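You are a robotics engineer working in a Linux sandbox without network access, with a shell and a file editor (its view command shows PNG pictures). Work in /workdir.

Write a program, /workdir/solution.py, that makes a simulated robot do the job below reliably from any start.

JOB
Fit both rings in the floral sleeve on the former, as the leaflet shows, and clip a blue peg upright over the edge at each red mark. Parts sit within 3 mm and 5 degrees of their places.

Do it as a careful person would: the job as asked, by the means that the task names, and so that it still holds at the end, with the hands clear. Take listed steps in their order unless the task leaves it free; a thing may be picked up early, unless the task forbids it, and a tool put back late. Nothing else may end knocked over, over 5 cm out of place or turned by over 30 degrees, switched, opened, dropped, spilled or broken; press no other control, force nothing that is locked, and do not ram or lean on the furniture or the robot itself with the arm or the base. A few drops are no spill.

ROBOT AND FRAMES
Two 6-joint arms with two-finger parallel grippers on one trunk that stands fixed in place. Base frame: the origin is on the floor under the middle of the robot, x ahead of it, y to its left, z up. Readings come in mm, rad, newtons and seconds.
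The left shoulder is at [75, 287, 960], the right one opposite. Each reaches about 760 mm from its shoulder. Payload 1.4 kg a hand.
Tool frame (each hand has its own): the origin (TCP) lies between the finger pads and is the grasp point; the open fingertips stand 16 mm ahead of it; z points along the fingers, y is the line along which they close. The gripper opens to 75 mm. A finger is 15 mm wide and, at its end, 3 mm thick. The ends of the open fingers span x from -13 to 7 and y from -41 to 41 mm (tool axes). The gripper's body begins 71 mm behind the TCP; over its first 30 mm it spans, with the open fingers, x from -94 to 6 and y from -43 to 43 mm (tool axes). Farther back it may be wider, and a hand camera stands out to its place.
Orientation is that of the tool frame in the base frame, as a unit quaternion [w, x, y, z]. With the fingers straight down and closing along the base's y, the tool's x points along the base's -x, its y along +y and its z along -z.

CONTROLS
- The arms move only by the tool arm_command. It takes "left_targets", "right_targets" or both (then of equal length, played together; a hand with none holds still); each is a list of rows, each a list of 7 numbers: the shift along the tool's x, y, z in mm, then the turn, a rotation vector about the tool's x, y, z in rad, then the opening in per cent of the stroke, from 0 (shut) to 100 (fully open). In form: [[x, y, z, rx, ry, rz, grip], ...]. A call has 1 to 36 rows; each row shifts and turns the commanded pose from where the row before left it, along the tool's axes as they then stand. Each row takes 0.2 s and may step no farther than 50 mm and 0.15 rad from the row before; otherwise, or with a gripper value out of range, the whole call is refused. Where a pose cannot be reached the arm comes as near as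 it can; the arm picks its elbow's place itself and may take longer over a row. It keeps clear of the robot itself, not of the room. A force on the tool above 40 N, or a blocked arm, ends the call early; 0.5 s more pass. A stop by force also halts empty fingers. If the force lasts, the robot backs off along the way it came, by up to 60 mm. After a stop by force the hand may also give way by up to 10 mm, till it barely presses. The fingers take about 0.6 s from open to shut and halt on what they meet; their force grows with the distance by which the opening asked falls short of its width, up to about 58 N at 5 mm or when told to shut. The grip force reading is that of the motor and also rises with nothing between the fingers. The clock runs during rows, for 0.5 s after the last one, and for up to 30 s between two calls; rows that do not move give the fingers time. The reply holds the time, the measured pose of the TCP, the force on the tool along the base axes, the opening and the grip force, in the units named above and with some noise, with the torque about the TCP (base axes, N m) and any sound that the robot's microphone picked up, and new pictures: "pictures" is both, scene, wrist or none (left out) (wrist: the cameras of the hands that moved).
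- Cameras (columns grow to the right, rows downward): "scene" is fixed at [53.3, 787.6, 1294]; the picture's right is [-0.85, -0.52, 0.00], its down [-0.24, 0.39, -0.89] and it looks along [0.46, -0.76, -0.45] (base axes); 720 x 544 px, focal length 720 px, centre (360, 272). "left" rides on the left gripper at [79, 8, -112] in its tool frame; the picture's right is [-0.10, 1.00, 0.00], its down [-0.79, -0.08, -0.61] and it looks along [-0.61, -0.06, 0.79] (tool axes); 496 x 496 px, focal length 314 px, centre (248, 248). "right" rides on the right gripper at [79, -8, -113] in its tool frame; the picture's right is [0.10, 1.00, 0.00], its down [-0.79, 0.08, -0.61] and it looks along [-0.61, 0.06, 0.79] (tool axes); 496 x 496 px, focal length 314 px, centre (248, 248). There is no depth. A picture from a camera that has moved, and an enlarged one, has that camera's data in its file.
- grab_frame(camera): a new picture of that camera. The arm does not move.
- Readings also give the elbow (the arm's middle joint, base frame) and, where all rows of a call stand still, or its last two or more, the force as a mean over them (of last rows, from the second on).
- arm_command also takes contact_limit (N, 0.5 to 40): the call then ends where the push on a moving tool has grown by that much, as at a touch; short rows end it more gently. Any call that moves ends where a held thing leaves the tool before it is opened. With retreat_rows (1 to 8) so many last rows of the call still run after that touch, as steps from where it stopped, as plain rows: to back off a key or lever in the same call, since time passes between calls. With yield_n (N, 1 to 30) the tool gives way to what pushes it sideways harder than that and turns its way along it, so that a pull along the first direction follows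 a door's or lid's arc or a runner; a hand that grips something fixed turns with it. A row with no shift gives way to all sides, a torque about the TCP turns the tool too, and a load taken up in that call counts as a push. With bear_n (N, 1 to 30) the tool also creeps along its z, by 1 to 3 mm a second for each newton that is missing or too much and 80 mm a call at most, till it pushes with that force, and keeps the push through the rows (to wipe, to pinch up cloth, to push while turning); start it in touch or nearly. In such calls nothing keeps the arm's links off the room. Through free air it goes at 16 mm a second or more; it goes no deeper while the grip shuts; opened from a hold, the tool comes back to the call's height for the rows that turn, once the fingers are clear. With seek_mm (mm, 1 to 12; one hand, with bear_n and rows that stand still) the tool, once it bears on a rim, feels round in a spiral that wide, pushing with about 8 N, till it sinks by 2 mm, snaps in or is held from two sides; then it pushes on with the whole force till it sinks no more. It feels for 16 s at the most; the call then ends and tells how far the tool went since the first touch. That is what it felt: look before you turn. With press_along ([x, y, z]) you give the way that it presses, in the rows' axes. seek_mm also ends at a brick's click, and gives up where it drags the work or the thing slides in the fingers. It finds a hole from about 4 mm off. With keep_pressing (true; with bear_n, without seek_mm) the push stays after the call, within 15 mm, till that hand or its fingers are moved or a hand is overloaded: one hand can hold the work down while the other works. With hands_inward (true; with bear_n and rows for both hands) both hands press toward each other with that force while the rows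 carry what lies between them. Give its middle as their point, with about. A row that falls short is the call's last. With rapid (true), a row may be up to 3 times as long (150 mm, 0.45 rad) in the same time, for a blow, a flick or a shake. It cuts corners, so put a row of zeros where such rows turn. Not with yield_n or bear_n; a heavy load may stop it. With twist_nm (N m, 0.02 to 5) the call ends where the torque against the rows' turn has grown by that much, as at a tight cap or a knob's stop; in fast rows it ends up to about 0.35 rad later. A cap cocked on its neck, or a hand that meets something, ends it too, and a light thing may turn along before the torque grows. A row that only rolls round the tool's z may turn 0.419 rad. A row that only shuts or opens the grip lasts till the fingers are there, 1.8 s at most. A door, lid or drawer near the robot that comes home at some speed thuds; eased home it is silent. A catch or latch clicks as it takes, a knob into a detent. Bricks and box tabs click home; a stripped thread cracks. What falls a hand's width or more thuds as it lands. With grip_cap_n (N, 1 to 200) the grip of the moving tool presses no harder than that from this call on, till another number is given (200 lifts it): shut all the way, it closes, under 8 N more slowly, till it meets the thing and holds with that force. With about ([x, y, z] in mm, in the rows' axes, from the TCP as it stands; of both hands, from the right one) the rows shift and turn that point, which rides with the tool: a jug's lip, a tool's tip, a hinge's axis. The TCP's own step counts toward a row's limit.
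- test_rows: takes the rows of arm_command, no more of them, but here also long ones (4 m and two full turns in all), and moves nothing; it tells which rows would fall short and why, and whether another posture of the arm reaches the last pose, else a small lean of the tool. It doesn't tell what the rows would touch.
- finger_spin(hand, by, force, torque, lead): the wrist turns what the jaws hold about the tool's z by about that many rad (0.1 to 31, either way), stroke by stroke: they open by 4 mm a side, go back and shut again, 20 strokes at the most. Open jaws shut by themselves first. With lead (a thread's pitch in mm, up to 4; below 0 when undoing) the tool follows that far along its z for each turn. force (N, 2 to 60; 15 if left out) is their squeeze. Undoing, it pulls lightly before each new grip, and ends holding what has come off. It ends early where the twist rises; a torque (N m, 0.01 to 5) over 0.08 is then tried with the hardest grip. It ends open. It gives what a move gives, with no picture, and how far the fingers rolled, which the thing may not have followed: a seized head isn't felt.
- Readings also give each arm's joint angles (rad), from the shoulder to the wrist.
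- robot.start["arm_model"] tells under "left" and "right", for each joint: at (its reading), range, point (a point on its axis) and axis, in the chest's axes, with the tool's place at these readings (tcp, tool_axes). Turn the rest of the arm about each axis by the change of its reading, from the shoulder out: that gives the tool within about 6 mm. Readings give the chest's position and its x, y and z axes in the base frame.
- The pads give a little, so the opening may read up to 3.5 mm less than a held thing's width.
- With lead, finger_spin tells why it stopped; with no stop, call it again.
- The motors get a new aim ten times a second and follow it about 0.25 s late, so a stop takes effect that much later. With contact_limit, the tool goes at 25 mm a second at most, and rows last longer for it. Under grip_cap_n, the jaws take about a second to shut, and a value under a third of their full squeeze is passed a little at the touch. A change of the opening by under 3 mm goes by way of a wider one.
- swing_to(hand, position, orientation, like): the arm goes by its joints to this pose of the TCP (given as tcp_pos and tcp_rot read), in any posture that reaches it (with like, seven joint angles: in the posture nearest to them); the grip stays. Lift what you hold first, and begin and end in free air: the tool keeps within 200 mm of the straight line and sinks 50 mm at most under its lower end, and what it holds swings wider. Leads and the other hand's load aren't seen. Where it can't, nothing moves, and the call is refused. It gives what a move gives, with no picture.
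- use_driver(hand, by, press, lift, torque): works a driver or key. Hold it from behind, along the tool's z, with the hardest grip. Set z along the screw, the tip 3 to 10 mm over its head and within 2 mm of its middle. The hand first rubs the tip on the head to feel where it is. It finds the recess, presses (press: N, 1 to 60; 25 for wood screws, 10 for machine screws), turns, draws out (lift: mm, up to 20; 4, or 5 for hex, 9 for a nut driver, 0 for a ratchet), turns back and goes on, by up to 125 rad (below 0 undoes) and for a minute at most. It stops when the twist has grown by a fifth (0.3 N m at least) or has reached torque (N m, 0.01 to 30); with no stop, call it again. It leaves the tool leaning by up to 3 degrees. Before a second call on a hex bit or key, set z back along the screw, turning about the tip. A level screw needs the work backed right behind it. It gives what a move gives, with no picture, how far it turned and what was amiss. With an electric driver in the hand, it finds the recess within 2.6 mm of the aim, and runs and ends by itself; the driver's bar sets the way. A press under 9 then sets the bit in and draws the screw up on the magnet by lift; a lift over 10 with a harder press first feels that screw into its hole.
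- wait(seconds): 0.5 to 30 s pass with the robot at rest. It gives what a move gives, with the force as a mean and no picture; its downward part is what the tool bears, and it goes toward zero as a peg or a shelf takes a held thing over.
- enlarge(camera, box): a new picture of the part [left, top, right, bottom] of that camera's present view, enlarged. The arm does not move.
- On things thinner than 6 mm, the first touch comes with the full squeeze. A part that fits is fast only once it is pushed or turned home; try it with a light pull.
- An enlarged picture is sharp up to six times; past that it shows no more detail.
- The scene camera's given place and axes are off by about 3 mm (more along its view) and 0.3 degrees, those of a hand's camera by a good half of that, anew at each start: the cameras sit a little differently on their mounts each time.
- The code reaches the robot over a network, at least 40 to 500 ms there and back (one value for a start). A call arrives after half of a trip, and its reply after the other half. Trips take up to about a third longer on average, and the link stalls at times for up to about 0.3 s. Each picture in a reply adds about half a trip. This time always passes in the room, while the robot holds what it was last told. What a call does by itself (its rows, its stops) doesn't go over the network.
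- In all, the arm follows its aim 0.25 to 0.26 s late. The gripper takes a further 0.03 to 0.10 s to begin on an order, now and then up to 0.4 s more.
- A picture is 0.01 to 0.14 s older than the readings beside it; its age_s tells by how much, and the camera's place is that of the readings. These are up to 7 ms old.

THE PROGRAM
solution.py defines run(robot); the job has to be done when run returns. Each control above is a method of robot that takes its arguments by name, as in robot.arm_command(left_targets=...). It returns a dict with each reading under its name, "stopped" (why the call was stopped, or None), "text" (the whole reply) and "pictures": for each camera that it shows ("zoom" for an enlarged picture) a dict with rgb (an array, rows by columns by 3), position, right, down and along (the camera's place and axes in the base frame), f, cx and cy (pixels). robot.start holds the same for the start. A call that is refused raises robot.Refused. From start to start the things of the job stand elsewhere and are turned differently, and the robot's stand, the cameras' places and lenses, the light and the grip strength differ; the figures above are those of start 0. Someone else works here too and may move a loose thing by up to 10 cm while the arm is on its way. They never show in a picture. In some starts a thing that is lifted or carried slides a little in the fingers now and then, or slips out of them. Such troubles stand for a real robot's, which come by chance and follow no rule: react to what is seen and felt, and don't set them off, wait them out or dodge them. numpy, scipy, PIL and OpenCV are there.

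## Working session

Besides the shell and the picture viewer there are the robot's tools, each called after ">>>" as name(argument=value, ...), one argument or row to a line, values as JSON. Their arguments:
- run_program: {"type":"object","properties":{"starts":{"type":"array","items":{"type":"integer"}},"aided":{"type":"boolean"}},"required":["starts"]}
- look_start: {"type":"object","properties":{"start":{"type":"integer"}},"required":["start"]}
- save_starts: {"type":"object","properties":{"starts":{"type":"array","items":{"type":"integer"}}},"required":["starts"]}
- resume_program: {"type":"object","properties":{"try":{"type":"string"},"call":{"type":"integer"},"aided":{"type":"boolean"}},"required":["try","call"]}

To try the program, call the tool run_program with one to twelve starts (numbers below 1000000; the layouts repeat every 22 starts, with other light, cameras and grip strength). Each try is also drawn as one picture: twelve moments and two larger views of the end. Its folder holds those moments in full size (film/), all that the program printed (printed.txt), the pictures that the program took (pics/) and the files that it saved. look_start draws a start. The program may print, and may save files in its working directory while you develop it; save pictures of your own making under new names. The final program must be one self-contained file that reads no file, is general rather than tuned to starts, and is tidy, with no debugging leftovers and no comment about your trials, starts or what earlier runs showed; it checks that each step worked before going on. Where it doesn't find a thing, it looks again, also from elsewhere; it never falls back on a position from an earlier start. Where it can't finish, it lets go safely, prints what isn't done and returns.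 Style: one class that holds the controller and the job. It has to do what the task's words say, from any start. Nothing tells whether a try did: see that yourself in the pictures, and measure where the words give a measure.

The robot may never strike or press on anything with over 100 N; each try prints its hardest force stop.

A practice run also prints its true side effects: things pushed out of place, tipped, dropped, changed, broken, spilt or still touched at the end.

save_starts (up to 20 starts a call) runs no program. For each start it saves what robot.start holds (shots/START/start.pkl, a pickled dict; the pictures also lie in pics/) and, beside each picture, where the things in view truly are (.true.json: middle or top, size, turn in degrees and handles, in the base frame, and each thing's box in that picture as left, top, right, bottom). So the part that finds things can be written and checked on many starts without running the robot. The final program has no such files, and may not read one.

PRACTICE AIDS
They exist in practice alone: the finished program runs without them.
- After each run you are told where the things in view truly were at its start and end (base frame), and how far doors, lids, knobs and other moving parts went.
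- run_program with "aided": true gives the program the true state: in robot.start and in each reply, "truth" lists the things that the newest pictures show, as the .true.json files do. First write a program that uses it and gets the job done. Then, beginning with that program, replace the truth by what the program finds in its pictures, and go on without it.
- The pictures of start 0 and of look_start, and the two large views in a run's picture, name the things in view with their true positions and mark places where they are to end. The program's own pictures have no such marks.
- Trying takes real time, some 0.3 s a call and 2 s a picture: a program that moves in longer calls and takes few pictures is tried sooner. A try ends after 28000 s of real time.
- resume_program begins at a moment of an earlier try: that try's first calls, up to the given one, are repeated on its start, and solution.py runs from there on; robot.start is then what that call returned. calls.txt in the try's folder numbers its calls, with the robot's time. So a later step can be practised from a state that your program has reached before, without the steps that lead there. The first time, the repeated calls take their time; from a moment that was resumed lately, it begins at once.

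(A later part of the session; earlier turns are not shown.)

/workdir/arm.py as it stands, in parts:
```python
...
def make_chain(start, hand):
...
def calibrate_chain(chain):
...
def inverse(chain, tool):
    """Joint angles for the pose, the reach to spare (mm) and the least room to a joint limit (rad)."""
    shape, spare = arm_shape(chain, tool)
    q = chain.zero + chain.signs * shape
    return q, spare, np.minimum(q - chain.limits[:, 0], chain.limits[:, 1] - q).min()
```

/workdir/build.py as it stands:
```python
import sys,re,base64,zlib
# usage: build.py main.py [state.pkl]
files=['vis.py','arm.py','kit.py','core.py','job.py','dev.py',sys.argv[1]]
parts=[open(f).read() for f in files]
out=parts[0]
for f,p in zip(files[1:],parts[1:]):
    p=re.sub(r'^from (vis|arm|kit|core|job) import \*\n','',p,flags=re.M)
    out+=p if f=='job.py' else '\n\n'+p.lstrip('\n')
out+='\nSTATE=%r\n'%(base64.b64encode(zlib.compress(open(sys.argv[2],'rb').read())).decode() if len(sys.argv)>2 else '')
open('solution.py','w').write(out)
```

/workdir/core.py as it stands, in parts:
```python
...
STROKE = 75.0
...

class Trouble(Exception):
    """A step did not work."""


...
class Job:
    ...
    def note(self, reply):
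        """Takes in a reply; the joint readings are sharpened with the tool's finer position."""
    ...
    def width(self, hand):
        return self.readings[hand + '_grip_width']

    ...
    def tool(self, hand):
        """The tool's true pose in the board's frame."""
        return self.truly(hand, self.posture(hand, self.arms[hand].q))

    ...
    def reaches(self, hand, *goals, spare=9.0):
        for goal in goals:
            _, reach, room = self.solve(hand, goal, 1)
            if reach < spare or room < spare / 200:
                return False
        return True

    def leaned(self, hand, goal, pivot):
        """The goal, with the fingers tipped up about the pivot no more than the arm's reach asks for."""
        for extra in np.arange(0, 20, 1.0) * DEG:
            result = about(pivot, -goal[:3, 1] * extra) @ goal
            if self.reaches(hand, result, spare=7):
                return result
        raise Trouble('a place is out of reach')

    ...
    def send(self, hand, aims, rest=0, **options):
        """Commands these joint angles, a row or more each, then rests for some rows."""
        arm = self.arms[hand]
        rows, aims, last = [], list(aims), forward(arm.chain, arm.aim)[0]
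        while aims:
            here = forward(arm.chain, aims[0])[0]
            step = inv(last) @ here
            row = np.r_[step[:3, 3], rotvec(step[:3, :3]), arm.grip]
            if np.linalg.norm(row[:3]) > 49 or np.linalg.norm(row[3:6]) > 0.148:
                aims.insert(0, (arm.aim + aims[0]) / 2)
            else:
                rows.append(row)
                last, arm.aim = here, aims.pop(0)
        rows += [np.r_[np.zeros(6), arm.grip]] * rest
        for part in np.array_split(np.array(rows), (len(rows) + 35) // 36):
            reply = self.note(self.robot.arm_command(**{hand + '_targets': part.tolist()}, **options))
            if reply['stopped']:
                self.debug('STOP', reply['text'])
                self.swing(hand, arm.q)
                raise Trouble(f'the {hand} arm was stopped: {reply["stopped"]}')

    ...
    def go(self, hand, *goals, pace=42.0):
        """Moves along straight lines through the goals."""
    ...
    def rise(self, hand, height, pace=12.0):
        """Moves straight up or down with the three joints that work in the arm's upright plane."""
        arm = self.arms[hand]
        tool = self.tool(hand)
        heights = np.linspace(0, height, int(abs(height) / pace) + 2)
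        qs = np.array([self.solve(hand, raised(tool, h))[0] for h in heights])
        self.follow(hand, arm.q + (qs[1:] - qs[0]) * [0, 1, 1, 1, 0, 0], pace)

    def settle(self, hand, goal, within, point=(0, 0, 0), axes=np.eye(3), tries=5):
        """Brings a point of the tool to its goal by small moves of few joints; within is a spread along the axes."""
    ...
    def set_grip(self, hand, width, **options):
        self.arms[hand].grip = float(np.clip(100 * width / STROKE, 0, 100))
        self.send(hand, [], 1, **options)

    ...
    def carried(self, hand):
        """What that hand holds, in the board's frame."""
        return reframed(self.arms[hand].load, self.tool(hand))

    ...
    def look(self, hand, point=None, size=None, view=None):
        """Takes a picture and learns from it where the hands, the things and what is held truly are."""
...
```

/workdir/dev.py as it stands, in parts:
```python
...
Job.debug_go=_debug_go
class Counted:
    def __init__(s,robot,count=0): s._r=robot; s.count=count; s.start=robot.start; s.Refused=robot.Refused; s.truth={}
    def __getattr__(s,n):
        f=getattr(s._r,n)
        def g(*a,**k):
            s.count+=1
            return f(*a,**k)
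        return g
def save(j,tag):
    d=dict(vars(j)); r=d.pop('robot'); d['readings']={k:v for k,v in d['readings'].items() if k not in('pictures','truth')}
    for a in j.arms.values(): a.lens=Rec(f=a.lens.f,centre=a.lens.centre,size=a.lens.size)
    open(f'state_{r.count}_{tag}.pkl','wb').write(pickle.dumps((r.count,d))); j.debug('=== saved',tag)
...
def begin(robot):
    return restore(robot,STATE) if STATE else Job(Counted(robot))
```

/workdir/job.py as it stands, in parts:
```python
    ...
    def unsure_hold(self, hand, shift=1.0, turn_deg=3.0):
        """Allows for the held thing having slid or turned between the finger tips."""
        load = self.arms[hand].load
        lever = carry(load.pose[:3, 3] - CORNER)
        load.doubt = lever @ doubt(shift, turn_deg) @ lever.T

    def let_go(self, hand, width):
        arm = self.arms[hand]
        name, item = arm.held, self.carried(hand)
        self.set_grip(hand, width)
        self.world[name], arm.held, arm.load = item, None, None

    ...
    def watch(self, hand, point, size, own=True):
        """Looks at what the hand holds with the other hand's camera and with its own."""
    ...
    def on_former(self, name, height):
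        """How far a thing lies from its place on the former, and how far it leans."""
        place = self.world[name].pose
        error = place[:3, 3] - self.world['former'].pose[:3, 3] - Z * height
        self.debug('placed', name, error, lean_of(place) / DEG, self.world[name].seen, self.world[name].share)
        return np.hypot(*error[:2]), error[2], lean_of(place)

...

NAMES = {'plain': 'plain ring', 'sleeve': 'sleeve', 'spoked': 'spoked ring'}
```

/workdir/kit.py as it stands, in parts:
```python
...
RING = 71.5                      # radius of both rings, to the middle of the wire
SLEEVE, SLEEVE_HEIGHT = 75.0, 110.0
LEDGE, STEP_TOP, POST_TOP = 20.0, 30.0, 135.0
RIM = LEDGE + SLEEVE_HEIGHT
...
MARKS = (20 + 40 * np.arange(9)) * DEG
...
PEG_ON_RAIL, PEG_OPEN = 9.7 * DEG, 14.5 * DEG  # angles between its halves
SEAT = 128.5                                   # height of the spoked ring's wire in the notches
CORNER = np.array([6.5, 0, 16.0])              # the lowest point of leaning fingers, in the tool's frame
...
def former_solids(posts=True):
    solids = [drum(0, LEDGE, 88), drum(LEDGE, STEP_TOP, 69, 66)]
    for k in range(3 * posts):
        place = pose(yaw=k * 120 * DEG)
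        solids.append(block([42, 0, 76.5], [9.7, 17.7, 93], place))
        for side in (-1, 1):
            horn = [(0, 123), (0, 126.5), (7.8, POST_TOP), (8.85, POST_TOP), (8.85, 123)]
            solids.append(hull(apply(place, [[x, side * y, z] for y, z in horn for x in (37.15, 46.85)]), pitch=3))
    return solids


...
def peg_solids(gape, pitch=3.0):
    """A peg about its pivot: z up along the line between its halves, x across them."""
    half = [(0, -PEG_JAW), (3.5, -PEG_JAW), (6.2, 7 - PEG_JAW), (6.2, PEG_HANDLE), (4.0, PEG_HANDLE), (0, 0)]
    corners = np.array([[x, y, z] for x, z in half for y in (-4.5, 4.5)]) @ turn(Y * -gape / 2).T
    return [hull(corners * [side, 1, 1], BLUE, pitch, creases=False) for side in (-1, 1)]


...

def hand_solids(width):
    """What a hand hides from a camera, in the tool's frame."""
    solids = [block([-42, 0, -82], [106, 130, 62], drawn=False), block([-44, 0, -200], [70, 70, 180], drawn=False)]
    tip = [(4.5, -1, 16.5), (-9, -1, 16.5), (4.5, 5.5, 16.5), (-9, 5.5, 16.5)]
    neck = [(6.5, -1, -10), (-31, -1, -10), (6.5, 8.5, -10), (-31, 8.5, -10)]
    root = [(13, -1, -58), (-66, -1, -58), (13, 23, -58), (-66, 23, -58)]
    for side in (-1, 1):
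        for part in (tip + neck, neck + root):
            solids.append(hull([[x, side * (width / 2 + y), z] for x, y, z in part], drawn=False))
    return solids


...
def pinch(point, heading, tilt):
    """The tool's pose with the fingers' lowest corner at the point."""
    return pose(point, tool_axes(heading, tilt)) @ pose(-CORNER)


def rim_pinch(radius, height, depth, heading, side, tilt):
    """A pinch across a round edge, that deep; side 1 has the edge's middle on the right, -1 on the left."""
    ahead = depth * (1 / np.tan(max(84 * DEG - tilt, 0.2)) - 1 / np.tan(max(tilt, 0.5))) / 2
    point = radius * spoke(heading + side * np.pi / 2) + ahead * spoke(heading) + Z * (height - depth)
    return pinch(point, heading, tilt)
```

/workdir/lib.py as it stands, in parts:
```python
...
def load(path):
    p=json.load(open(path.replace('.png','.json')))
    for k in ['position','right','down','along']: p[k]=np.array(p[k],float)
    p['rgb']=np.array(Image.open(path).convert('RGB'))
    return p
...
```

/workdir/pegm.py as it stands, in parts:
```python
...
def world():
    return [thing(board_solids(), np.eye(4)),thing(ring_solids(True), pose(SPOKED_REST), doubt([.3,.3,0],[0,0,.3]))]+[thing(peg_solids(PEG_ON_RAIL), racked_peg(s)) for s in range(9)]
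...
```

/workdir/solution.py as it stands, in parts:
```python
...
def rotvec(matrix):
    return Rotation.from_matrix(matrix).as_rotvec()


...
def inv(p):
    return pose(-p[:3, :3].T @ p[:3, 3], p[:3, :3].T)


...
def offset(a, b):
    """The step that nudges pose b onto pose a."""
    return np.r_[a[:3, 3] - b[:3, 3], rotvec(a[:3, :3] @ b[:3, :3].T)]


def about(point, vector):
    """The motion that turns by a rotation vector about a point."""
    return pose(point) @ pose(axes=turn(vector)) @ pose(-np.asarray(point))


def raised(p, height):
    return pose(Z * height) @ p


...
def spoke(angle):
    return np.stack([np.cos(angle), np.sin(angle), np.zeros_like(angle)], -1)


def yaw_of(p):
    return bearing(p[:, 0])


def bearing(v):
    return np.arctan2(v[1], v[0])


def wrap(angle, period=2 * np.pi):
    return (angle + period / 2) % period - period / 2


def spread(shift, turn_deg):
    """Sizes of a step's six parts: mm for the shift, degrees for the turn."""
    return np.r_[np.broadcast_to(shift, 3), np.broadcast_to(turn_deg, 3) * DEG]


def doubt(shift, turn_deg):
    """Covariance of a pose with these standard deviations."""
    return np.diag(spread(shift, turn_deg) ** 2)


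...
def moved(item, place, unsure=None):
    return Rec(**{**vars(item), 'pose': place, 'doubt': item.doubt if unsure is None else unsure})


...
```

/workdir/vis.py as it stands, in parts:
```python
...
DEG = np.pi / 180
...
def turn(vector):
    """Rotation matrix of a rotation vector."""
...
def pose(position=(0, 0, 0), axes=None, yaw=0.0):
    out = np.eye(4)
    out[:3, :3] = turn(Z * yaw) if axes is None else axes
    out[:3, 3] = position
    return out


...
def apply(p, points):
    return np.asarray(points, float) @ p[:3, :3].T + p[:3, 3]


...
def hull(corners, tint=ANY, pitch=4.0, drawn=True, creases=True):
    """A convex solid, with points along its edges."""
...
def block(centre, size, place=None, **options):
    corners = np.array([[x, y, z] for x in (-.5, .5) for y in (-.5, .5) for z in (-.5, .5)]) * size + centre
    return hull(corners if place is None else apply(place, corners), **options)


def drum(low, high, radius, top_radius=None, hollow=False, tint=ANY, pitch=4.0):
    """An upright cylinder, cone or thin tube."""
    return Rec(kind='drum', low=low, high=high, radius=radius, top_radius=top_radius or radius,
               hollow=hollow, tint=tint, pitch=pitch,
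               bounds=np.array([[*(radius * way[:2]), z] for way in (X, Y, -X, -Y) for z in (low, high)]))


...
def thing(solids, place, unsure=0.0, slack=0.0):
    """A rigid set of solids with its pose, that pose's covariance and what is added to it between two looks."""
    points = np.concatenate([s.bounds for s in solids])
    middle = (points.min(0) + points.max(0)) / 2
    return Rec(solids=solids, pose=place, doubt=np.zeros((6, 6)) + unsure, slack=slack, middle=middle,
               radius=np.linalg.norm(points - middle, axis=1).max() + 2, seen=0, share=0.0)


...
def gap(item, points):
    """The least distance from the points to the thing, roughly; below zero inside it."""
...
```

```bash
cd /workdir && python3 - <<'EOF'
import re
s=open('kit.py').read()
s=s.replace("LEDGE, STEP_TOP, POST_TOP = 20.0, 30.0, 135.0","LEDGE, STEP_TOP, POST_TOP = 22.0, 30.0, 135.2")
s=s.replace("SEAT = 128.5 ","SEAT = 130.4 ")
s=s.replace("solids = [drum(0, LEDGE, 88), drum(LEDGE, STEP_TOP, 69, 66)]","solids = [drum(0, LEDGE - 1.2, 87.9), drum(LEDGE, STEP_TOP, 69, 66.2)]")
s=s.replace("block([42, 0, 76.5], [9.7, 17.7, 93], place)","block([42, 0, 76.5], [9.4, 17.5, 93], place)")
s=s.replace("horn = [(0, 123), (0, 126.5), (7.8, POST_TOP), (8.85, POST_TOP), (8.85, 123)]","horn = [(0, 123), (0, 128), (7.1, POST_TOP), (8.75, POST_TOP), (8.75, 123)]").replace("for x in (37.15, 46.85)","for x in (37.3, 46.7)")
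open('kit.py','w').write(s)
EOF
cat reach2.py; cat > turnreach.py <<'EOF'
from kit import *
import pickle
np.set_printoptions(precision=1,suppress=True,linewidth=200)
st=pickle.load(open('shots/4/start.pkl','rb'))
ch={h:calibrate_chain(make_chain(st,h)) for h in ('left','right')}
print(ch['right'].limits, ch['right'].lengths, ch['right'].wrist)
def body(width):
    s=[block([-44,0,-86],[100,86,30],drawn=False),block([-44,0,-170],[76,76,140],drawn=False),block([79,0,-112],[22,38,22],drawn=False)]
    tip=[(6.5,0,16),(-10,0,16),(6.5,4,16),(-10,4,16)]
    neck=[(6.5,0,-10),(-31,0,-10),(6.5,8,-10),(-31,8,-10)]
    root=[(12,0,-58),(-66,0,-58),(12,22,-58),(-66,22,-58),(6,0,-71),(6,22,-71)]
    for side in(-1,1):
        for part in(tip+neck,neck+root): s.append(hull([[x,side*(width/2+y),z] for x,y,z in part],drawn=False))
    return s
peg=np.concatenate([s.bounds for s in peg_solids(10*DEG)]); peg=np.r_[peg,peg*[1,1,0.5]]
def pegs(azs): return np.concatenate([apply(pose(yaw=a*DEG)@pose([75.5,0,RIM+24.5],turn(Y*5*DEG)),peg) for a in azs])
def ok(h,B,T):
    q,sp,room=inverse(ch[h],B@T); return sp>12 and room>0.05
B54,B16=body(52),body(16)
for F in [(634,40),(684,-60),(634,-10),(534,-110),(634,-60),(584,-110),(684,40),(684,-110)]:
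    B=pose([*F,752]); print(F)
    for k in (1,6,7,8):
        P=pegs([140-40*i for i in range(k)]); out=[]
        for h in ch:
            best=None
            for h0 in range(-60,80,5):
                for t in range(10,70,2):
                    T=pinch(Z*(SEAT+5),h0*DEG,t*DEG)
                    if all(ok(h,B,pose(yaw=-a*DEG)@T) for a in (0,42)):
                        c=gap(thing(B54,T),P)
                        if best is None or (min(c,8),-t)>(min(best[0],8),-best[2]): best=(round(c,1),h0,t)
                        break
            out.append((h,'hub',best))
            best=None
            for az in range(60,330,5):
              for side in (1,-1):
                for t in range(10,70,2):
                    T=rim_pinch(72.5,RIM,6,(az-90*side)*DEG,side,t*DEG)
                    if all(ok(h,B,pose(yaw=-a*DEG)@T) for a in (0,42)):
                        c=gap(thing(B16,T),P)
                        if best is None or (min(c,8),-t)>(min(best[0],8),-best[2]): best=(round(c,1),az,t)
                        break
            out.append(('rim',best))
        print('  ',k,out)
EOF
time python3 turnreach.py | sed 's/np.float64//g'
```

```text
from kit import *
import pickle
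np.set_printoptions(linewidth=220)
st=pickle.load(open('shots/0/start.pkl','rb'))
ch={h:calibrate_chain(make_chain(st,h)) for h in('left','right')}
print(ch['right'].lengths,ch['right'].limits.T)
def ok(h,p,hd,t,sp=10):
    q,s,r=inverse(ch[h],pose(p,tool_axes(hd*DEG,t*DEG))); return s>sp and r>0.04
def rng(h,p,hd):
    ts=[t for t in range(0,86) if ok(h,p,hd,t)]
    return (ts[0],ts[-1]) if ts else (-1,-1)
for L in [(634,40),(684,-60),(634,-10),(534,-110),(634,-60),(584,-110),(684,40),(684,-110)]:
    o=np.array([*L,752.]); print('==',L)
    for h,side,azs in (('right',1,range(90,200,10)),('right',-1,range(220,330,10)),('left',1,range(40,150,10)),('left',-1,range(170,280,10))):
        print(h,side,' '.join('%d:%d/%d'%(az,rng(h,o+73*spoke(az*DEG)+Z*180,az-90*side)[0],rng(h,o+73*spoke(az*DEG)+Z*135,az-90*side)[0]) for az in azs))
    for hd in (-90,-85,90,85):
        print('  pick',hd,[rng('right',o+s+Z*25,hd) for s in PEG_SLOTS+[np.array([-175,-398,57])]])
[[-2.6  3. ]
 [-1.5  2.1]
 [ 0.   3.1]
 [-1.5  1.5]
 [ 0.   3.1]
 [-2.1  2.1]] [(263.9832570448361), (252.19873116254965), (73.96659067943787), (19.942417105255814)] [ -44.     0.  -166.3]
(634, 40)
   1 [('left', 'hub', ((11.5), 15, 52)), ('rim', ((31.4), 235, 40)), ('right', 'hub', ((33.6), 50, 54)), ('rim', ((11.2), 165, 50))]
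   6 [('left', 'hub', ((11.5), 15, 52)), ('rim', ((31.4), 235, 40)), ('right', 'hub', ((24.9), 50, 54)), ('rim', ((11.2), 165, 50))]
   7 [('left', 'hub', ((11.5), 15, 52)), ('rim', ((11.3), 235, 40)), ('right', 'hub', ((7.4), 30, 64)), ('rim', ((11.2), 165, 50))]
   8 [('left', 'hub', ((3.3), -15, 48)), ('rim', ((2.2), 120, 40)), ('right', 'hub', ((-1.8), 55, 54)), ('rim', ((-2.6), 140, 66))]
(684, -60)
   1 [('left', 'hub', ((-8.0), -10, 68)), ('rim', ((30.6), 235, 66)), ('right', 'hub', ((30.5), 40, 54)), ('rim', ((79.1), 285, 50))]
   6 [('left', 'hub', ((-8.0), -10, 68)), ('rim', ((30.6), 235, 66)), ('right', 'hub', ((27.8), 40, 54)), ('rim', ((10.9), 165, 52))]
   7 [('left', 'hub', ((-8.0), -10, 68)), ('rim', ((8.0), 235, 66)), ('right', 'hub', ((12.5), 25, 62)), ('rim', ((10.9), 165, 52))]
   8 [('left', 'hub', ((-8.0), -10, 68)), ('rim', ((-1.8), 240, 66)), ('right', 'hub', ((-1.9), 45, 54)), ('rim', ((-2.1), 130, 66))]
(634, -10)
   1 [('left', 'hub', ((12.2), 15, 60)), ('rim', ((25.0), 230, 46)), ('right', 'hub', ((32.3), 45, 48)), ('rim', ((11.4), 165, 44))]
   6 [('left', 'hub', ((12.2), 15, 60)), ('rim', ((25.0), 230, 46)), ('right', 'hub', ((28.0), 45, 48)), ('rim', ((11.4), 165, 44))]
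   7 [('left', 'hub', ((12.2), 15, 60)), ('rim', ((16.5), 230, 46)), ('right', 'hub', ((12.0), 25, 58)), ('rim', ((11.4), 165, 44))]
   8 [('left', 'hub', ((-0.8), -15, 52)), ('rim', ((2.2), 240, 46)), ('right', 'hub', ((1.9), 35, 52)), ('rim', ((0.5), 155, 46))]
(534, -110)
   1 [('left', 'hub', ((13.4), -25, 44)), ('rim', ((18.0), 220, 38)), ('right', 'hub', ((20.5), 25, 18)), ('rim', ((10.1), 190, 10))]
   6 [('left', 'hub', ((11.1), -25, 44)), ('rim', ((18.0), 220, 38)), ('right', 'hub', ((18.5), 25, 18)), ('rim', ((10.1), 190, 10))]
   7 [('left', 'hub', ((11.1), -25, 44)), ('rim', ((18.0), 220, 38)), ('right', 'hub', ((18.2), 25, 18)), ('rim', ((10.1), 190, 10))]
   8 [('left', 'hub', ((11.1), -25, 44)), ('rim', ((2.2), 240, 46)), ('right', 'hub', ((18.2), 25, 18)), ('rim', ((10.1), 190, 10))]
(634, -60)
   1 [('left', 'hub', ((7.9), 10, 68)), ('rim', ((30.7), 235, 52)), ('right', 'hub', ((32.3), 45, 42)), ('rim', ((11.3), 165, 38))]
   6 [('left', 'hub', ((7.9), 10, 68)), ('rim', ((30.7), 235, 52)), ('right', 'hub', ((27.3), 45, 42)), ('rim', ((11.3), 165, 38))]
   7 [('left', 'hub', ((7.9), 10, 68)), ('rim', ((10.9), 235, 52)), ('right', 'hub', ((11.4), 25, 50)), ('rim', ((11.3), 165, 38))]
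   8 [('left', 'hub', ((-3.1), -15, 56)), ('rim', ((0.1), 240, 54)), ('right', 'hub', ((6.7), 30, 46)), ('rim', ((5.9), 160, 38))]
(584, -110)
   1 [('left', 'hub', ((1.9), 5, 64)), ('rim', ((17.9), 225, 48)), ('right', 'hub', ((26.5), 35, 28)), ('rim', ((24.2), 205, 14))]
   6 [('left', 'hub', ((1.9), 5, 64)), ('rim', ((17.9), 225, 48)), ('right', 'hub', ((23.9), 35, 28)), ('rim', ((24.2), 205, 14))]
   7 [('left', 'hub', ((1.9), 5, 64)), ('rim', ((17.9), 225, 48)), ('right', 'hub', ((13.1), 35, 28)), ('rim', ((24.2), 205, 14))]
   8 [('left', 'hub', ((-1.6), -20, 54)), ('rim', ((0.1), 240, 54)), ('right', 'hub', ((13.1), 35, 28)), ('rim', ((8.4), 185, 18))]
(684, 40)
   1 [('left', 'hub', ((12.3), 15, 64)), ('rim', ((36.4), 240, 52)), ('right', 'hub', ((33.3), 50, 64)), ('rim', ((9.3), 165, 62))]
   6 [('left', 'hub', ((12.3), 15, 64)), ('rim', ((36.4), 240, 52)), ('right', 'hub', ((24.5), 50, 64)), ('rim', ((9.3), 165, 62))]
   7 [('left', 'hub', ((12.3), 15, 64)), ('rim', ((10.6), 235, 56)), ('right', 'hub', ((-7.2), 50, 64)), ('rim', ((9.3), 165, 62))]
   8 [('left', 'hub', ((-1.8), -5, 56)), ('rim', ((0.6), 240, 52)), ('right', 'hub', ((-9.2), 55, 68)), ('rim', ((-3.0), 290, 66))]
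(684, -110)
   1 [('left', 'hub', None), ('rim', None), ('right', 'hub', ((28.2), 35, 50)), ('rim', ((75.4), 280, 46))]
   6 [('left', 'hub', None), ('rim', None), ('right', 'hub', ((28.2), 35, 50)), ('rim', ((11.3), 275, 48))]
   7 [('left', 'hub', None), ('rim', None), ('right', 'hub', ((11.6), 25, 54)), ('rim', ((11.2), 165, 50))]
   8 [('left', 'hub', None), ('rim', None), ('right', 'hub', ((2.5), 30, 52)), ('rim', ((0.5), 155, 46))]
real	2m8.131s
user	2m7.822s
sys	0m0.237s
```

```bash
cd /workdir && python3 reach2.py | grep -v pick
```

```text
[np.float64(263.9690512162364), np.float64(252.23744765597363), np.float64(74.08815413664041), np.float64(19.983242980057035)] [[-2.58309 -1.53589  0.03491 -1.53589  0.03491 -2.05949]
 [ 3.01942  2.05949  3.05433  1.53589  3.10669  2.05949]]
== (634, 40)
right 1 90:77/75 100:67/64 110:60/57 120:55/52 130:51/48 140:49/46 150:49/45 160:50/46 170:53/49 180:61/56 190:79/76
right -1 220:-1/-1 230:82/79 240:63/58 250:54/49 260:50/46 270:49/45 280:49/46 290:51/48 300:54/51 310:59/56 320:66/63
left 1 40:60/56 50:53/49 60:48/45 70:44/41 80:42/38 90:40/36 100:40/35 110:40/36 120:44/38 130:53/45 140:-1/85
left -1 170:-1/-1 180:55/47 190:45/39 200:41/36 210:40/35 220:40/36 230:41/38 240:44/40 250:47/44 260:52/49 270:59/55
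== (684, -60)
right 1 90:67/65 100:60/57 110:55/52 120:52/49 130:50/46 140:49/45 150:50/46 160:53/49 170:61/56 180:78/75 190:-1/-1
right -1 220:83/81 230:64/59 240:54/50 250:50/46 260:49/45 270:49/46 280:51/48 290:54/51 300:59/56 310:66/63 320:76/73
left 1 40:-1/-1 50:77/74 60:70/67 70:65/63 80:63/60 90:63/60 100:65/62 110:71/68 120:81/79 130:-1/-1 140:-1/-1
left -1 170:-1/-1 180:81/79 190:71/68 200:65/62 210:63/60 220:63/60 230:65/63 240:70/67 250:77/74 260:-1/-1 270:-1/-1
== (634, -10)
right 1 90:64/61 100:57/54 110:51/48 120:48/44 130:45/41 140:43/40 150:43/39 160:44/39 170:48/42 180:57/50 190:84/81
right -1 220:-1/-1 230:63/56 240:50/44 250:45/40 260:43/39 270:43/39 280:44/41 290:46/43 300:50/47 310:55/52 320:61/58
left 1 40:63/60 50:56/53 60:51/48 70:48/45 80:46/43 90:45/41 100:45/41 110:48/43 120:55/49 130:71/66 140:-1/-1
left -1 170:81/77 180:58/53 190:50/45 200:46/42 210:45/41 220:45/42 230:47/44 240:50/47 250:55/51 260:61/57 270:69/66
== (534, -110)
right 1 90:27/23 100:24/19 110:20/16 120:17/13 130:14/10 140:12/7 150:9/3 160:5/0 170:2/0 180:0/0 190:0/0
right -1 220:0/0 230:1/0 240:4/0 250:7/2 260:11/6 270:13/9 280:16/12 290:19/15 300:22/18 310:26/21 320:30/26
left 1 40:49/45 50:45/41 60:42/38 70:40/36 80:39/35 90:39/35 100:41/36 110:47/40 120:66/56 130:-1/-1 140:-1/-1
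left -1 170:46/39 180:41/36 190:39/35 200:39/35 210:40/36 220:42/39 230:45/42 240:50/46 250:55/52 260:63/60 270:74/72
== (634, -60)
right 1 90:55/52 100:49/46 110:45/41 120:42/38 130:39/36 140:38/34 150:38/33 160:39/34 170:43/36 180:54/45 190:-1/-1
right -1 220:71/58 230:47/40 240:40/35 250:38/33 260:38/34 270:38/35 280:40/37 290:43/40 300:47/43 310:52/48 320:59/55
left 1 40:68/65 50:61/58 60:56/53 70:53/50 80:52/48 90:51/48 100:53/49 110:58/54 120:69/65 130:-1/85 140:-1/-1
left -1 170:79/76 180:63/59 190:55/51 200:52/48 210:51/48 220:52/49 230:54/51 240:58/55 250:63/61 260:72/69 270:85/84
== (584, -110)
right 1 90:38/34 100:33/29 110:30/26 120:27/23 130:24/20 140:22/18 150:21/16 160:19/13 170:18/11 180:18/7 190:24/0
right -1 220:18/7 230:18/11 240:19/13 250:21/16 260:22/18 270:25/20 280:27/23 290:30/26 300:33/29 310:38/34 320:43/39
left 1 40:60/57 50:55/52 60:51/48 70:49/46 80:48/45 90:49/45 100:52/48 110:59/54 120:76/71 130:-1/-1 140:-1/-1
left -1 170:64/59 180:54/49 190:50/46 200:48/45 210:49/45 220:50/47 230:53/50 240:58/55 250:64/61 260:73/71 270:-1/-1
== (684, 40)
right 1 90:-1/-1 100:82/80 110:72/69 120:66/63 130:62/59 140:60/57 150:60/57 160:63/59 170:69/65 180:79/77 190:-1/-1
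right -1 220:-1/-1 230:-1/-1 240:76/73 250:66/63 260:62/58 270:60/57 280:61/58 290:63/60 300:67/64 310:74/72 320:-1/-1
left 1 40:77/74 50:67/64 60:60/57 70:56/53 80:53/50 90:51/48 100:51/47 110:53/49 120:58/54 130:69/65 140:-1/-1
left -1 170:-1/-1 180:77/74 190:62/58 200:55/51 210:52/48 220:51/47 230:52/49 240:54/51 250:58/55 260:63/60 270:71/69
== (684, -110)
right 1 90:59/56 100:54/51 110:50/47 120:47/44 130:45/42 140:45/41 150:46/42 160:51/45 170:61/55 180:85/83 190:-1/-1
right -1 220:68/62 230:53/48 240:48/43 250:45/41 260:45/41 270:46/43 280:49/45 290:52/49 300:57/54 310:64/61 320:74/71
left 1 40:-1/-1 50:-1/-1 60:78/76 70:73/71 80:71/69 90:72/70 100:77/74 110:-1/84 120:-1/-1 130:-1/-1 140:-1/-1
left -1 170:-1/-1 180:-1/-1 190:79/76 200:73/71 210:71/69 220:72/70 230:76/74 240:83/82 250:-1/-1 260:-1/-1 270:-1/-1
```

```bash
cd /workdir && python3 reach2.py | grep -E "pick|==" | sed 's/(0, /(/g'
```

```text
== (634, 40)
  pick -90 [(9), (18), (25), (32), (38), (45), (51), (57), (63), (66)]
  pick -85 [(20), (27), (34), (40), (46), (52), (58), (64), (70), (73)]
  pick 90 [(85), (85), (84), (77), (70), (64), (58), (52), (46), (43)]
  pick 85 [(85), (85), (85), (84), (77), (71), (65), (59), (53), (50)]
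== (684, -60)
  pick -90 [(37), (43), (49), (55), (61), (66), (72), (78), (85), (85)]
  pick -85 [(44), (51), (57), (62), (68), (74), (80), (85), (85), (85)]
  pick 90 [(77), (71), (65), (59), (53), (47), (41), (35), (29), (26)]
  pick 85 [(84), (78), (72), (66), (60), (55), (49), (42), (34), (31)]
== (634, -10)
  pick -90 [(22), (29), (36), (42), (48), (55), (61), (67), (73), (76)]
  pick -85 [(31), (37), (43), (49), (55), (61), (68), (74), (81), (84)]
  pick 90 [(85), (80), (73), (66), (60), (54), (48), (42), (35), (32)]
  pick 85 [(85), (85), (80), (73), (67), (61), (55), (49), (43), (40)]
== (534, -110)
  pick -90 [(36), (43), (50), (57), (64), (72), (80), (85), (85), (85)]
  pick -85 [(42), (49), (56), (63), (70), (78), (85), (85), (85), (85)]
  pick 90 [(60), (53), (46), (39), (32), (24), (16), (7), (-1, -1), (-1, -1)]
  pick 85 [(66), (59), (52), (45), (38), (31), (24), (17), (8), (4)]
== (634, -60)
  pick -90 [(33), (40), (46), (52), (58), (65), (71), (77), (84), (85)]
  pick -85 [(41), (47), (53), (59), (65), (71), (78), (85), (85), (85)]
  pick 90 [(75), (69), (63), (56), (50), (44), (38), (31), (24), (21)]
  pick 85 [(83), (76), (70), (63), (57), (51), (45), (39), (33), (30)]
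== (584, -110)
  pick -90 [(40), (47), (53), (60), (66), (73), (81), (85), (85), (85)]
  pick -85 [(47), (53), (60), (66), (73), (80), (85), (85), (85), (85)]
  pick 90 [(63), (56), (50), (43), (36), (29), (22), (14), (5), (1)]
  pick 85 [(69), (63), (56), (50), (43), (37), (30), (23), (16), (13)]
== (684, 40)
  pick -90 [(16), (23), (30), (36), (42), (48), (54), (59), (65), (68)]
  pick -85 [(21), (28), (35), (42), (50), (55), (61), (67), (72), (75)]
  pick 90 [(85), (85), (84), (78), (72), (66), (60), (54), (49), (46)]
  pick 85 [(2, 85), (85), (85), (85), (79), (73), (67), (62), (56), (54)]
== (684, -110)
  pick -90 [(47), (53), (58), (64), (70), (76), (82), (85), (85), (2, 85)]
  pick -85 [(54), (60), (66), (71), (77), (84), (85), (85), (85), (3, 85)]
  pick 90 [(67), (61), (55), (50), (44), (38), (32), (25), (18), (15)]
  pick 85 [(74), (68), (63), (57), (51), (44), (37), (30), (23), (20)]
```

```bash
cd /workdir && python3 - <<'EOF'
s=open('kit.py').read()
s=s.replace("SEAT = 130.4 ","PEG_GRIP, PEG_RISE = 19.0, 25.0                # from the pivot up to the pinch, and down to the clipped edge\nSEAT = 130.4 ")
s=s.replace('''def hand_solids(width):''','''def hand_body(width):
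    """The fingers, the gripper, the wrist and the camera as solids, in the tool's frame."""
    parts = [((-44, 0, -86), (100, 86, 30)), ((-44, 0, -170), (76, 76, 140)), ((79, 0, -112), (22, 38, 22))]
    solids = [block(middle, size, drawn=False) for middle, size in parts]
    tip = list(product((6.5, -10), (0, 4), (16,)))
    neck = list(product((6.5, -31), (0, 8), (-10,)))
    root = list(product((12, -66), (0, 22), (-58,))) + list(product((6,), (0, 22), (-71,)))
    for side in (-1, 1):
        for part in (tip + neck, neck + root):
            solids.append(hull((np.array(part) + Y * width / 2) * [1, side, 1], drawn=False))
    return solids


def hand_solids(width):''')
open('kit.py','w').write(s)
s=open('job.py').read()
s=s.replace("\n\nNAMES = {'plain': 'plain ring', 'sleeve': 'sleeve', 'spoked': 'spoked ring'}\n","")
open('job.py','w').write(s)
s=open('core.py').read()
s=s.replace("\n\nclass Trouble","NAMES = {'plain': 'plain ring', 'sleeve': 'sleeve', 'spoked': 'spoked ring'}\nSTATION = 140 * DEG                                      # where on the edge the pegs are put on\n\n\nclass Trouble",1)
s=s.replace("""            reply = self.note(self.robot.arm_command(**{hand + '_targets': part.tolist()}, **options))
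""","""            reply = self.note(self.robot.arm_command(**{hand + '_targets': part.tolist()}, **options))
            self.debug_send(hand, len(part))
""")
open('core.py','w').write(s)
s=open('dev.py').read()
s=s.replace("class Counted:","""_sends=open('sends.txt','w',buffering=1)
def _debug_send(self,hand,n):
    a=self.arms[hand]; print(self.robot.count,int(hand=='right'),n,self.readings['time_s'],*a.aim.round(5),*a.q.round(5),*self.readings[hand+'_contact_force'],*self.readings[hand+'_ft_torque'],file=_sends)
Job.debug_send=_debug_send
class Counted:""")
open('dev.py','w').write(s)
s=open('build.py').read()
s=s.replace("'job.py','dev.py'","'job.py','pegs.py','dev.py'").replace("f=='job.py'","f in('job.py','pegs.py')")
open('build.py','w').write(s)
EOF
cat > pegs.py <<'EOF'

    # ------------------------------------------------------------ the pegs

    def mark_angle(self, mark):
        return yaw_of(self.world['spoked'].pose) + MARKS[mark]

    def peg_place(self, angle):
        """The pose of a peg that is clipped over the edge at that bearing from the ring's middle."""
        sleeve = self.world['sleeve'].pose
        x, y, _ = apply(inv(sleeve), self.world['spoked'].pose[:3, 3] + RING * spoke(angle))
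        out = bearing((x, y))
        wall = apply(sleeve, SLEEVE * spoke(out) + Z * SLEEVE_HEIGHT)
        return pose(wall + Z * PEG_RISE, turn(Z * (out + yaw_of(sleeve))) @ turn(Y * PEG_ON_RAIL / 2))

    def least_tilt(self, hand, poses):
        """The least tilt at which the arm reaches all the poses that a function of the tilt gives."""
        for tilt in np.arange(20, 84, 1.5) * DEG:
            if self.reaches(hand, *poses(tilt), spare=14):
                return tilt
        raise Trouble('a place is out of reach')

    def pick_peg(self, slot, tilt, askew):
        hand = 'right'
        arm = self.arms[hand]
        arm.grip = 100 * 24 / STROKE
        grasp = self.world[slot].pose @ pinch(Z * PEG_GRIP, askew - np.pi / 2, tilt)
        between = pinch(np.array([-160, -60, 215.0]), -15 * DEG, tilt)
        self.go(hand, between, raised(grasp, 70), raised(grasp, 22))
        self.look(hand)
        axes = self.world[slot].pose[:3, :3]
        self.settle(hand, raised(grasp, 22), spread([2, 1.2, 6], 1.5), CORNER, axes)
        self.rise(hand, grasp[2, 3] - self.tool(hand)[2, 3])
        self.settle(hand, grasp, spread([1.5, 1.2, 1.2], 1.5), CORNER, axes, tries=3)
        self.look(hand)
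        self.set_grip(hand, 0)
        self.debug('grip', self.width(hand), self.readings[hand + '_finger_force'])
        rest = self.world.pop(slot).pose
        hold = inv(self.tool(hand)) @ rest @ pose(Z * PEG_GRIP, yaw=askew)
        hold[1, 3] = 0
        arm.held, arm.load = slot, thing(peg_solids(PEG_OPEN), hold @ pose(-Z * PEG_GRIP), slack=doubt(0.3, 0.3))
        self.unsure_hold(hand)
        self.rise(hand, 24)
        self.look(hand, self.carried(hand).pose[:3, 3], 120)
        self.debug('hold', (inv(arm.load.pose) @ pose(CORNER))[:3, 3], rotvec((inv(arm.load.pose) @ inv(pinch(Z, -np.pi / 2, tilt)))[:3, :3]) / DEG)
        self.go(hand, raised(self.tool(hand), 45), between)

    def clip_peg(self, mark):
        hand = 'right'
        arm = self.arms[hand]

        def stage(z):
            return raised(self.peg_place(self.mark_angle(mark)), z) @ inv(arm.load.pose)

        def error(z):
            place = raised(self.peg_place(self.mark_angle(mark)), z)
            e = offset(np.eye(4), inv(place) @ self.carried(hand).pose)
            self.debug('peg error', e[:3], e[3:] / DEG)
            return e

        self.go(hand, stage(36), stage(24))
        self.unsure_hold(hand, 0.7, 1.5)
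        for attempt in range(4):
            self.watch(hand, self.peg_place(self.mark_angle(mark))[:3, 3] * [0.5, 0.5, 0.9], 200, own=attempt == 0)
            within = spread([0.9, 1.2, 4], [1.5, 1.5, 2.5])
            if (np.abs(error(24)) < within).all():
                break
            self.settle(hand, stage(24), 0.7 * within, apply(arm.load.pose, -Z * 25), self.carried(hand).pose[:3, :3])
        self.rise(hand, stage(0)[2, 3] - self.tool(hand)[2, 3], pace=5)
        self.watch(hand, self.peg_place(self.mark_angle(mark))[:3, 3] * [0.5, 0.5, 0.9], 200)
        error(0)
        self.settle(hand, stage(0), spread([1.2, 1.2, 1.0], 2), arm.load.pose[:3, 3], self.carried(hand).pose[:3, :3], tries=2)
        name = arm.held
        self.let_go(hand, 24)
        self.world[name] = thing(peg_solids(PEG_ON_RAIL), self.world[name].pose, doubt(1, 3), doubt(0.2, 0.3))
        self.rise(hand, 22)
        self.inspect(name, mark)

    def inspect(self, name, mark):
        place = self.peg_place(self.mark_angle(mark))
        self.look('right', place[:3, 3], 160)
        self.look('left', place[:3, 3] * [0.5, 0.5, 0.9], 200)
        e = offset(inv(self.peg_place(self.mark_angle(mark))) @ self.world[name].pose, np.eye(4))
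        self.debug('peg placed', e[:3], e[3:] / DEG, self.world[name].share)
        self.on_former('spoked', SEAT)
        self.on_former('sleeve', LEDGE)

    def shade(self):
        """The names of the former and of all that is on it."""
        return [name for name, item in self.world.items() if name != 'board' and np.hypot(*item.pose[:2, 3]) < 90]

    def turn_former(self, start, angle, width, force):
        hand = 'right'
        arm = self.arms[hand]
        axis = self.world['former'].pose[:3, 3]

        def arc(tilt, count=2):
            first = pose(axis) @ rim_pinch(SLEEVE - 2.5, RIM, 6, start - np.pi / 2, 1, tilt)
            return [about(axis, Z * part) @ first for part in np.linspace(0, angle, count)]

        path = arc(self.least_tilt(hand, arc), 9)
        arm.grip = 100 * width / STROKE
        self.go(hand, self.leaned(hand, raised(path[0], 62), path[0][:3, 3] + 62 * Z), pace=30)
        self.go(hand, self.leaned(hand, raised(path[0], 15), path[0][:3, 3] + 15 * Z), pace=20)
        self.look(hand)
        axes = turn(Z * start)
        self.settle(hand, raised(path[0], 15), spread([1.5, 1.5, 5], 1.2), CORNER, axes)
        self.rise(hand, path[0][2, 3] - self.tool(hand)[2, 3])
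        self.settle(hand, path[0], spread([1.5, 1.5, 1.2], 1.2), CORNER, axes, tries=2)
        self.set_grip(hand, 0, grip_cap_n=force)
        self.debug('grip', self.width(hand), self.readings[hand + '_finger_force'])
        before = self.tool(hand)
        self.debug('pinch error', offset(before, path[0])[:3], offset(before, path[0])[3:] / DEG)
        self.go(hand, *[raised(p, -3) for p in path[1:]], pace=7)
        self.debug('turned', offset(self.tool(hand), path[-1])[:3], offset(self.tool(hand), path[-1])[3:] / DEG, self.readings[hand + '_contact_force'], self.readings[hand + '_ft_torque'])
        turned = rotvec((self.tool(hand) @ inv(before))[:3, :3])[2]
        for name in self.shade():
            item = self.world[name]
            self.world[name] = moved(item, about(axis, Z * turned) @ item.pose, doubt([1, 1, 1], [1, 1, 3 * (name != 'sleeve')]))
        self.look('left', Z * 100, 260)
        self.on_former('spoked', SEAT)
        self.on_former('sleeve', LEDGE)
        self.set_grip(hand, width, grip_cap_n=200)
        self.go(hand, self.leaned(hand, raised(self.tool(hand), 70), self.tool(hand)[:3, 3] + 70 * Z), pace=20)
        self.look('left', Z * 100, 260)
        self.debug('former', self.world['former'].pose[:3, 3], yaw_of(self.world['former'].pose) / DEG, yaw_of(self.world['spoked'].pose) / DEG)
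        self.on_former('spoked', SEAT)
        self.on_former('sleeve', LEDGE)
EOF
cat > m2.py <<'EOF'
def run(robot):
    j=begin(robot); j.verbose=True
    j.world['former']=thing(former_solids(),j.world['former'].pose,j.world['former'].doubt,j.world['former'].slack)
    del j.world['plain']
    j.go('right',raised(j.tool('right'),30))
    j.turn_former(150*DEG,-40*DEG,16,200); save(j,'turn0')
    def cycle(slot,askew):
        mark=int(np.argmin([abs(wrap(j.mark_angle(m)-STATION)) for m in range(9)]))
        place=j.peg_place(j.mark_angle(mark))
        tilt=j.least_tilt('right',lambda t:[raised(place,25)@pinch(Z*PEG_GRIP,-np.pi/2,t)])
        j.debug('tilt',tilt/DEG)
        j.pick_peg(slot,tilt,askew*DEG); save(j,'picked')
        j.clip_peg(mark); save(j,'clipped')
        j.turn_former(j.mark_angle(mark),-40*DEG,30,30)
        j.inspect(slot,mark); save(j,'turned')
    cycle(8,5)
    cycle(7,15)
EOF
python3 build.py m2.py runs/013_start4/state_123_fit_spoked_ring.pkl && python3 -c "
import ast;ast.parse(open('solution.py').read())" && python3 -m pyflakes solution.py 2>/dev/null | head
```

```text
(no output)
```

>>> resume_program(
  try="runs/013_start4",
  call=123,
)

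```text
start 4: the program ran to its end; ended at 382 s after 106 calls; force stops 0; side effects: none; picture: runs/014_start4/film.png
truly, at the start (base frame, mm): plain ring middle [529.0, 285.0, 767.0], turned -90.0 degrees; floral sleeve middle [634.0, 130.0, 807.0], turned -90.0 degrees; spoked ring middle [629.0, -300.0, 773.0], turned -90.0 degrees; blue peg middle [462.0, -196.0, 806.0], turned 0.0 degrees; blue peg middle [462.0, -227.0, 806.0], turned 0.0 degrees; blue peg middle [462.0, -258.0, 806.0], turned 0.0 degrees; blue peg middle [462.0, -289.0, 806.0], turned 0.0 degrees; blue peg middle [462.0, -382.0, 806.0], turned 0.0 degrees; blue peg middle [462.0, -413.0, 806.0], turned 0.0 degrees; blue peg middle [462.0, -444.0, 806.0], turned 0.0 degrees; blue peg lever middle [454.0, -444.0, 803.0], turned to 9.7 degrees (shut 0.0, open 15.0); blue peg lever middle [454.0, -413.0, 803.0], turned to 9.7 degrees (shut 0.0, open 15.0); blue peg lever middle [454.0, -382.0, 803.0], turned to 9.7 degrees (shut 0.0, open 15.0); blue peg lever middle [454.0, -351.0, 803.0], turned to 9.7 degrees (shut 0.0, open 15.0); blue peg lever middle [454.0, -196.0, 803.0], turned to 9.7 degrees (shut 0.0, open 15.0); blue peg lever middle [454.0, -320.0, 803.0], turned to 9.7 degrees (shut 0.0, open 15.0)
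truly, at the end (base frame, mm): plain ring middle [635.0, -59.0, 775.0], turned 169.0 degrees; floral sleeve middle [635.0, -58.0, 829.0], turned 113.0 degrees; spoked ring middle [635.0, -59.0, 789.0], turned -132.0 degrees; blue peg middle [462.0, -196.0, 807.0], turned 0.0 degrees; blue peg middle [462.0, -227.0, 807.0], turned 0.0 degrees; blue peg middle [462.0, -258.0, 807.0], turned 0.0 degrees; blue peg middle [462.0, -289.0, 807.0], turned 0.0 degrees; blue peg middle [617.0, 17.0, 907.0], turned 90.0 degrees; blue peg middle [670.0, 11.0, 907.0], turned 57.0 degrees; blue peg lever middle [618.0, 10.0, 903.0], turned to 2.4 degrees (shut 0.0, open 15.0); blue peg lever middle [666.0, 5.0, 903.0], turned to 2.5 degrees (shut 0.0, open 15.0); shade former middle [635.0, -59.0, 820.0], turned -91.0 degrees; pegging board middle [579.0, -60.0, 766.0], turned -90.0 degrees; blue peg lever middle [454.0, -196.0, 804.0], turned to 9.3 degrees (shut 0.0, open 15.0); blue peg lever middle [454.0, -227.0, 804.0], turned to 9.3 degrees (shut 0.0, open 15.0); blue peg lever middle [454.0, -258.0, 804.0], turned to 9.3 degrees (shut 0.0, open 15.0)
truly, parts that move: blue peg lever turns from 0 (shut) to 15 (open) degrees: 9.7 at the start, 9.7 to 9.7 on the way, 9.7 at the end; blue peg lever turns from 0 (shut) to 15 (open) degrees: 9.7 at the start, 9.7 to 9.7 on the way, 9.7 at the end; blue peg lever turns from 0 (shut) to 15 (open) degrees: 9.7 at the start, 9.7 to 9.7 on the way, 9.7 at the end; blue peg lever turns from 0 (shut) to 15 (open) degrees: 9.7 at the start, 9.6 to 9.7 on the way, 9.6 at the end; blue peg lever turns from 0 (shut) to 15 (open) degrees: 9.7 at the start, 9.5 to 9.7 on the way, 9.5 at the end; blue peg lever turns from 0 (shut) to 15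 (open) degrees: 9.7 at the start, 9.6 to 9.7 on the way, 9.6 at the end; blue peg lever turns from 0 (shut) to 15 (open) degrees: 9.7 at the start, 9.5 to 9.7 on the way, 9.5 at the end; blue peg lever turns from 0 (shut) to 15 (open) degrees: 9.7 at the start, 9.5 to 9.7 on the way, 9.5 at the end
```

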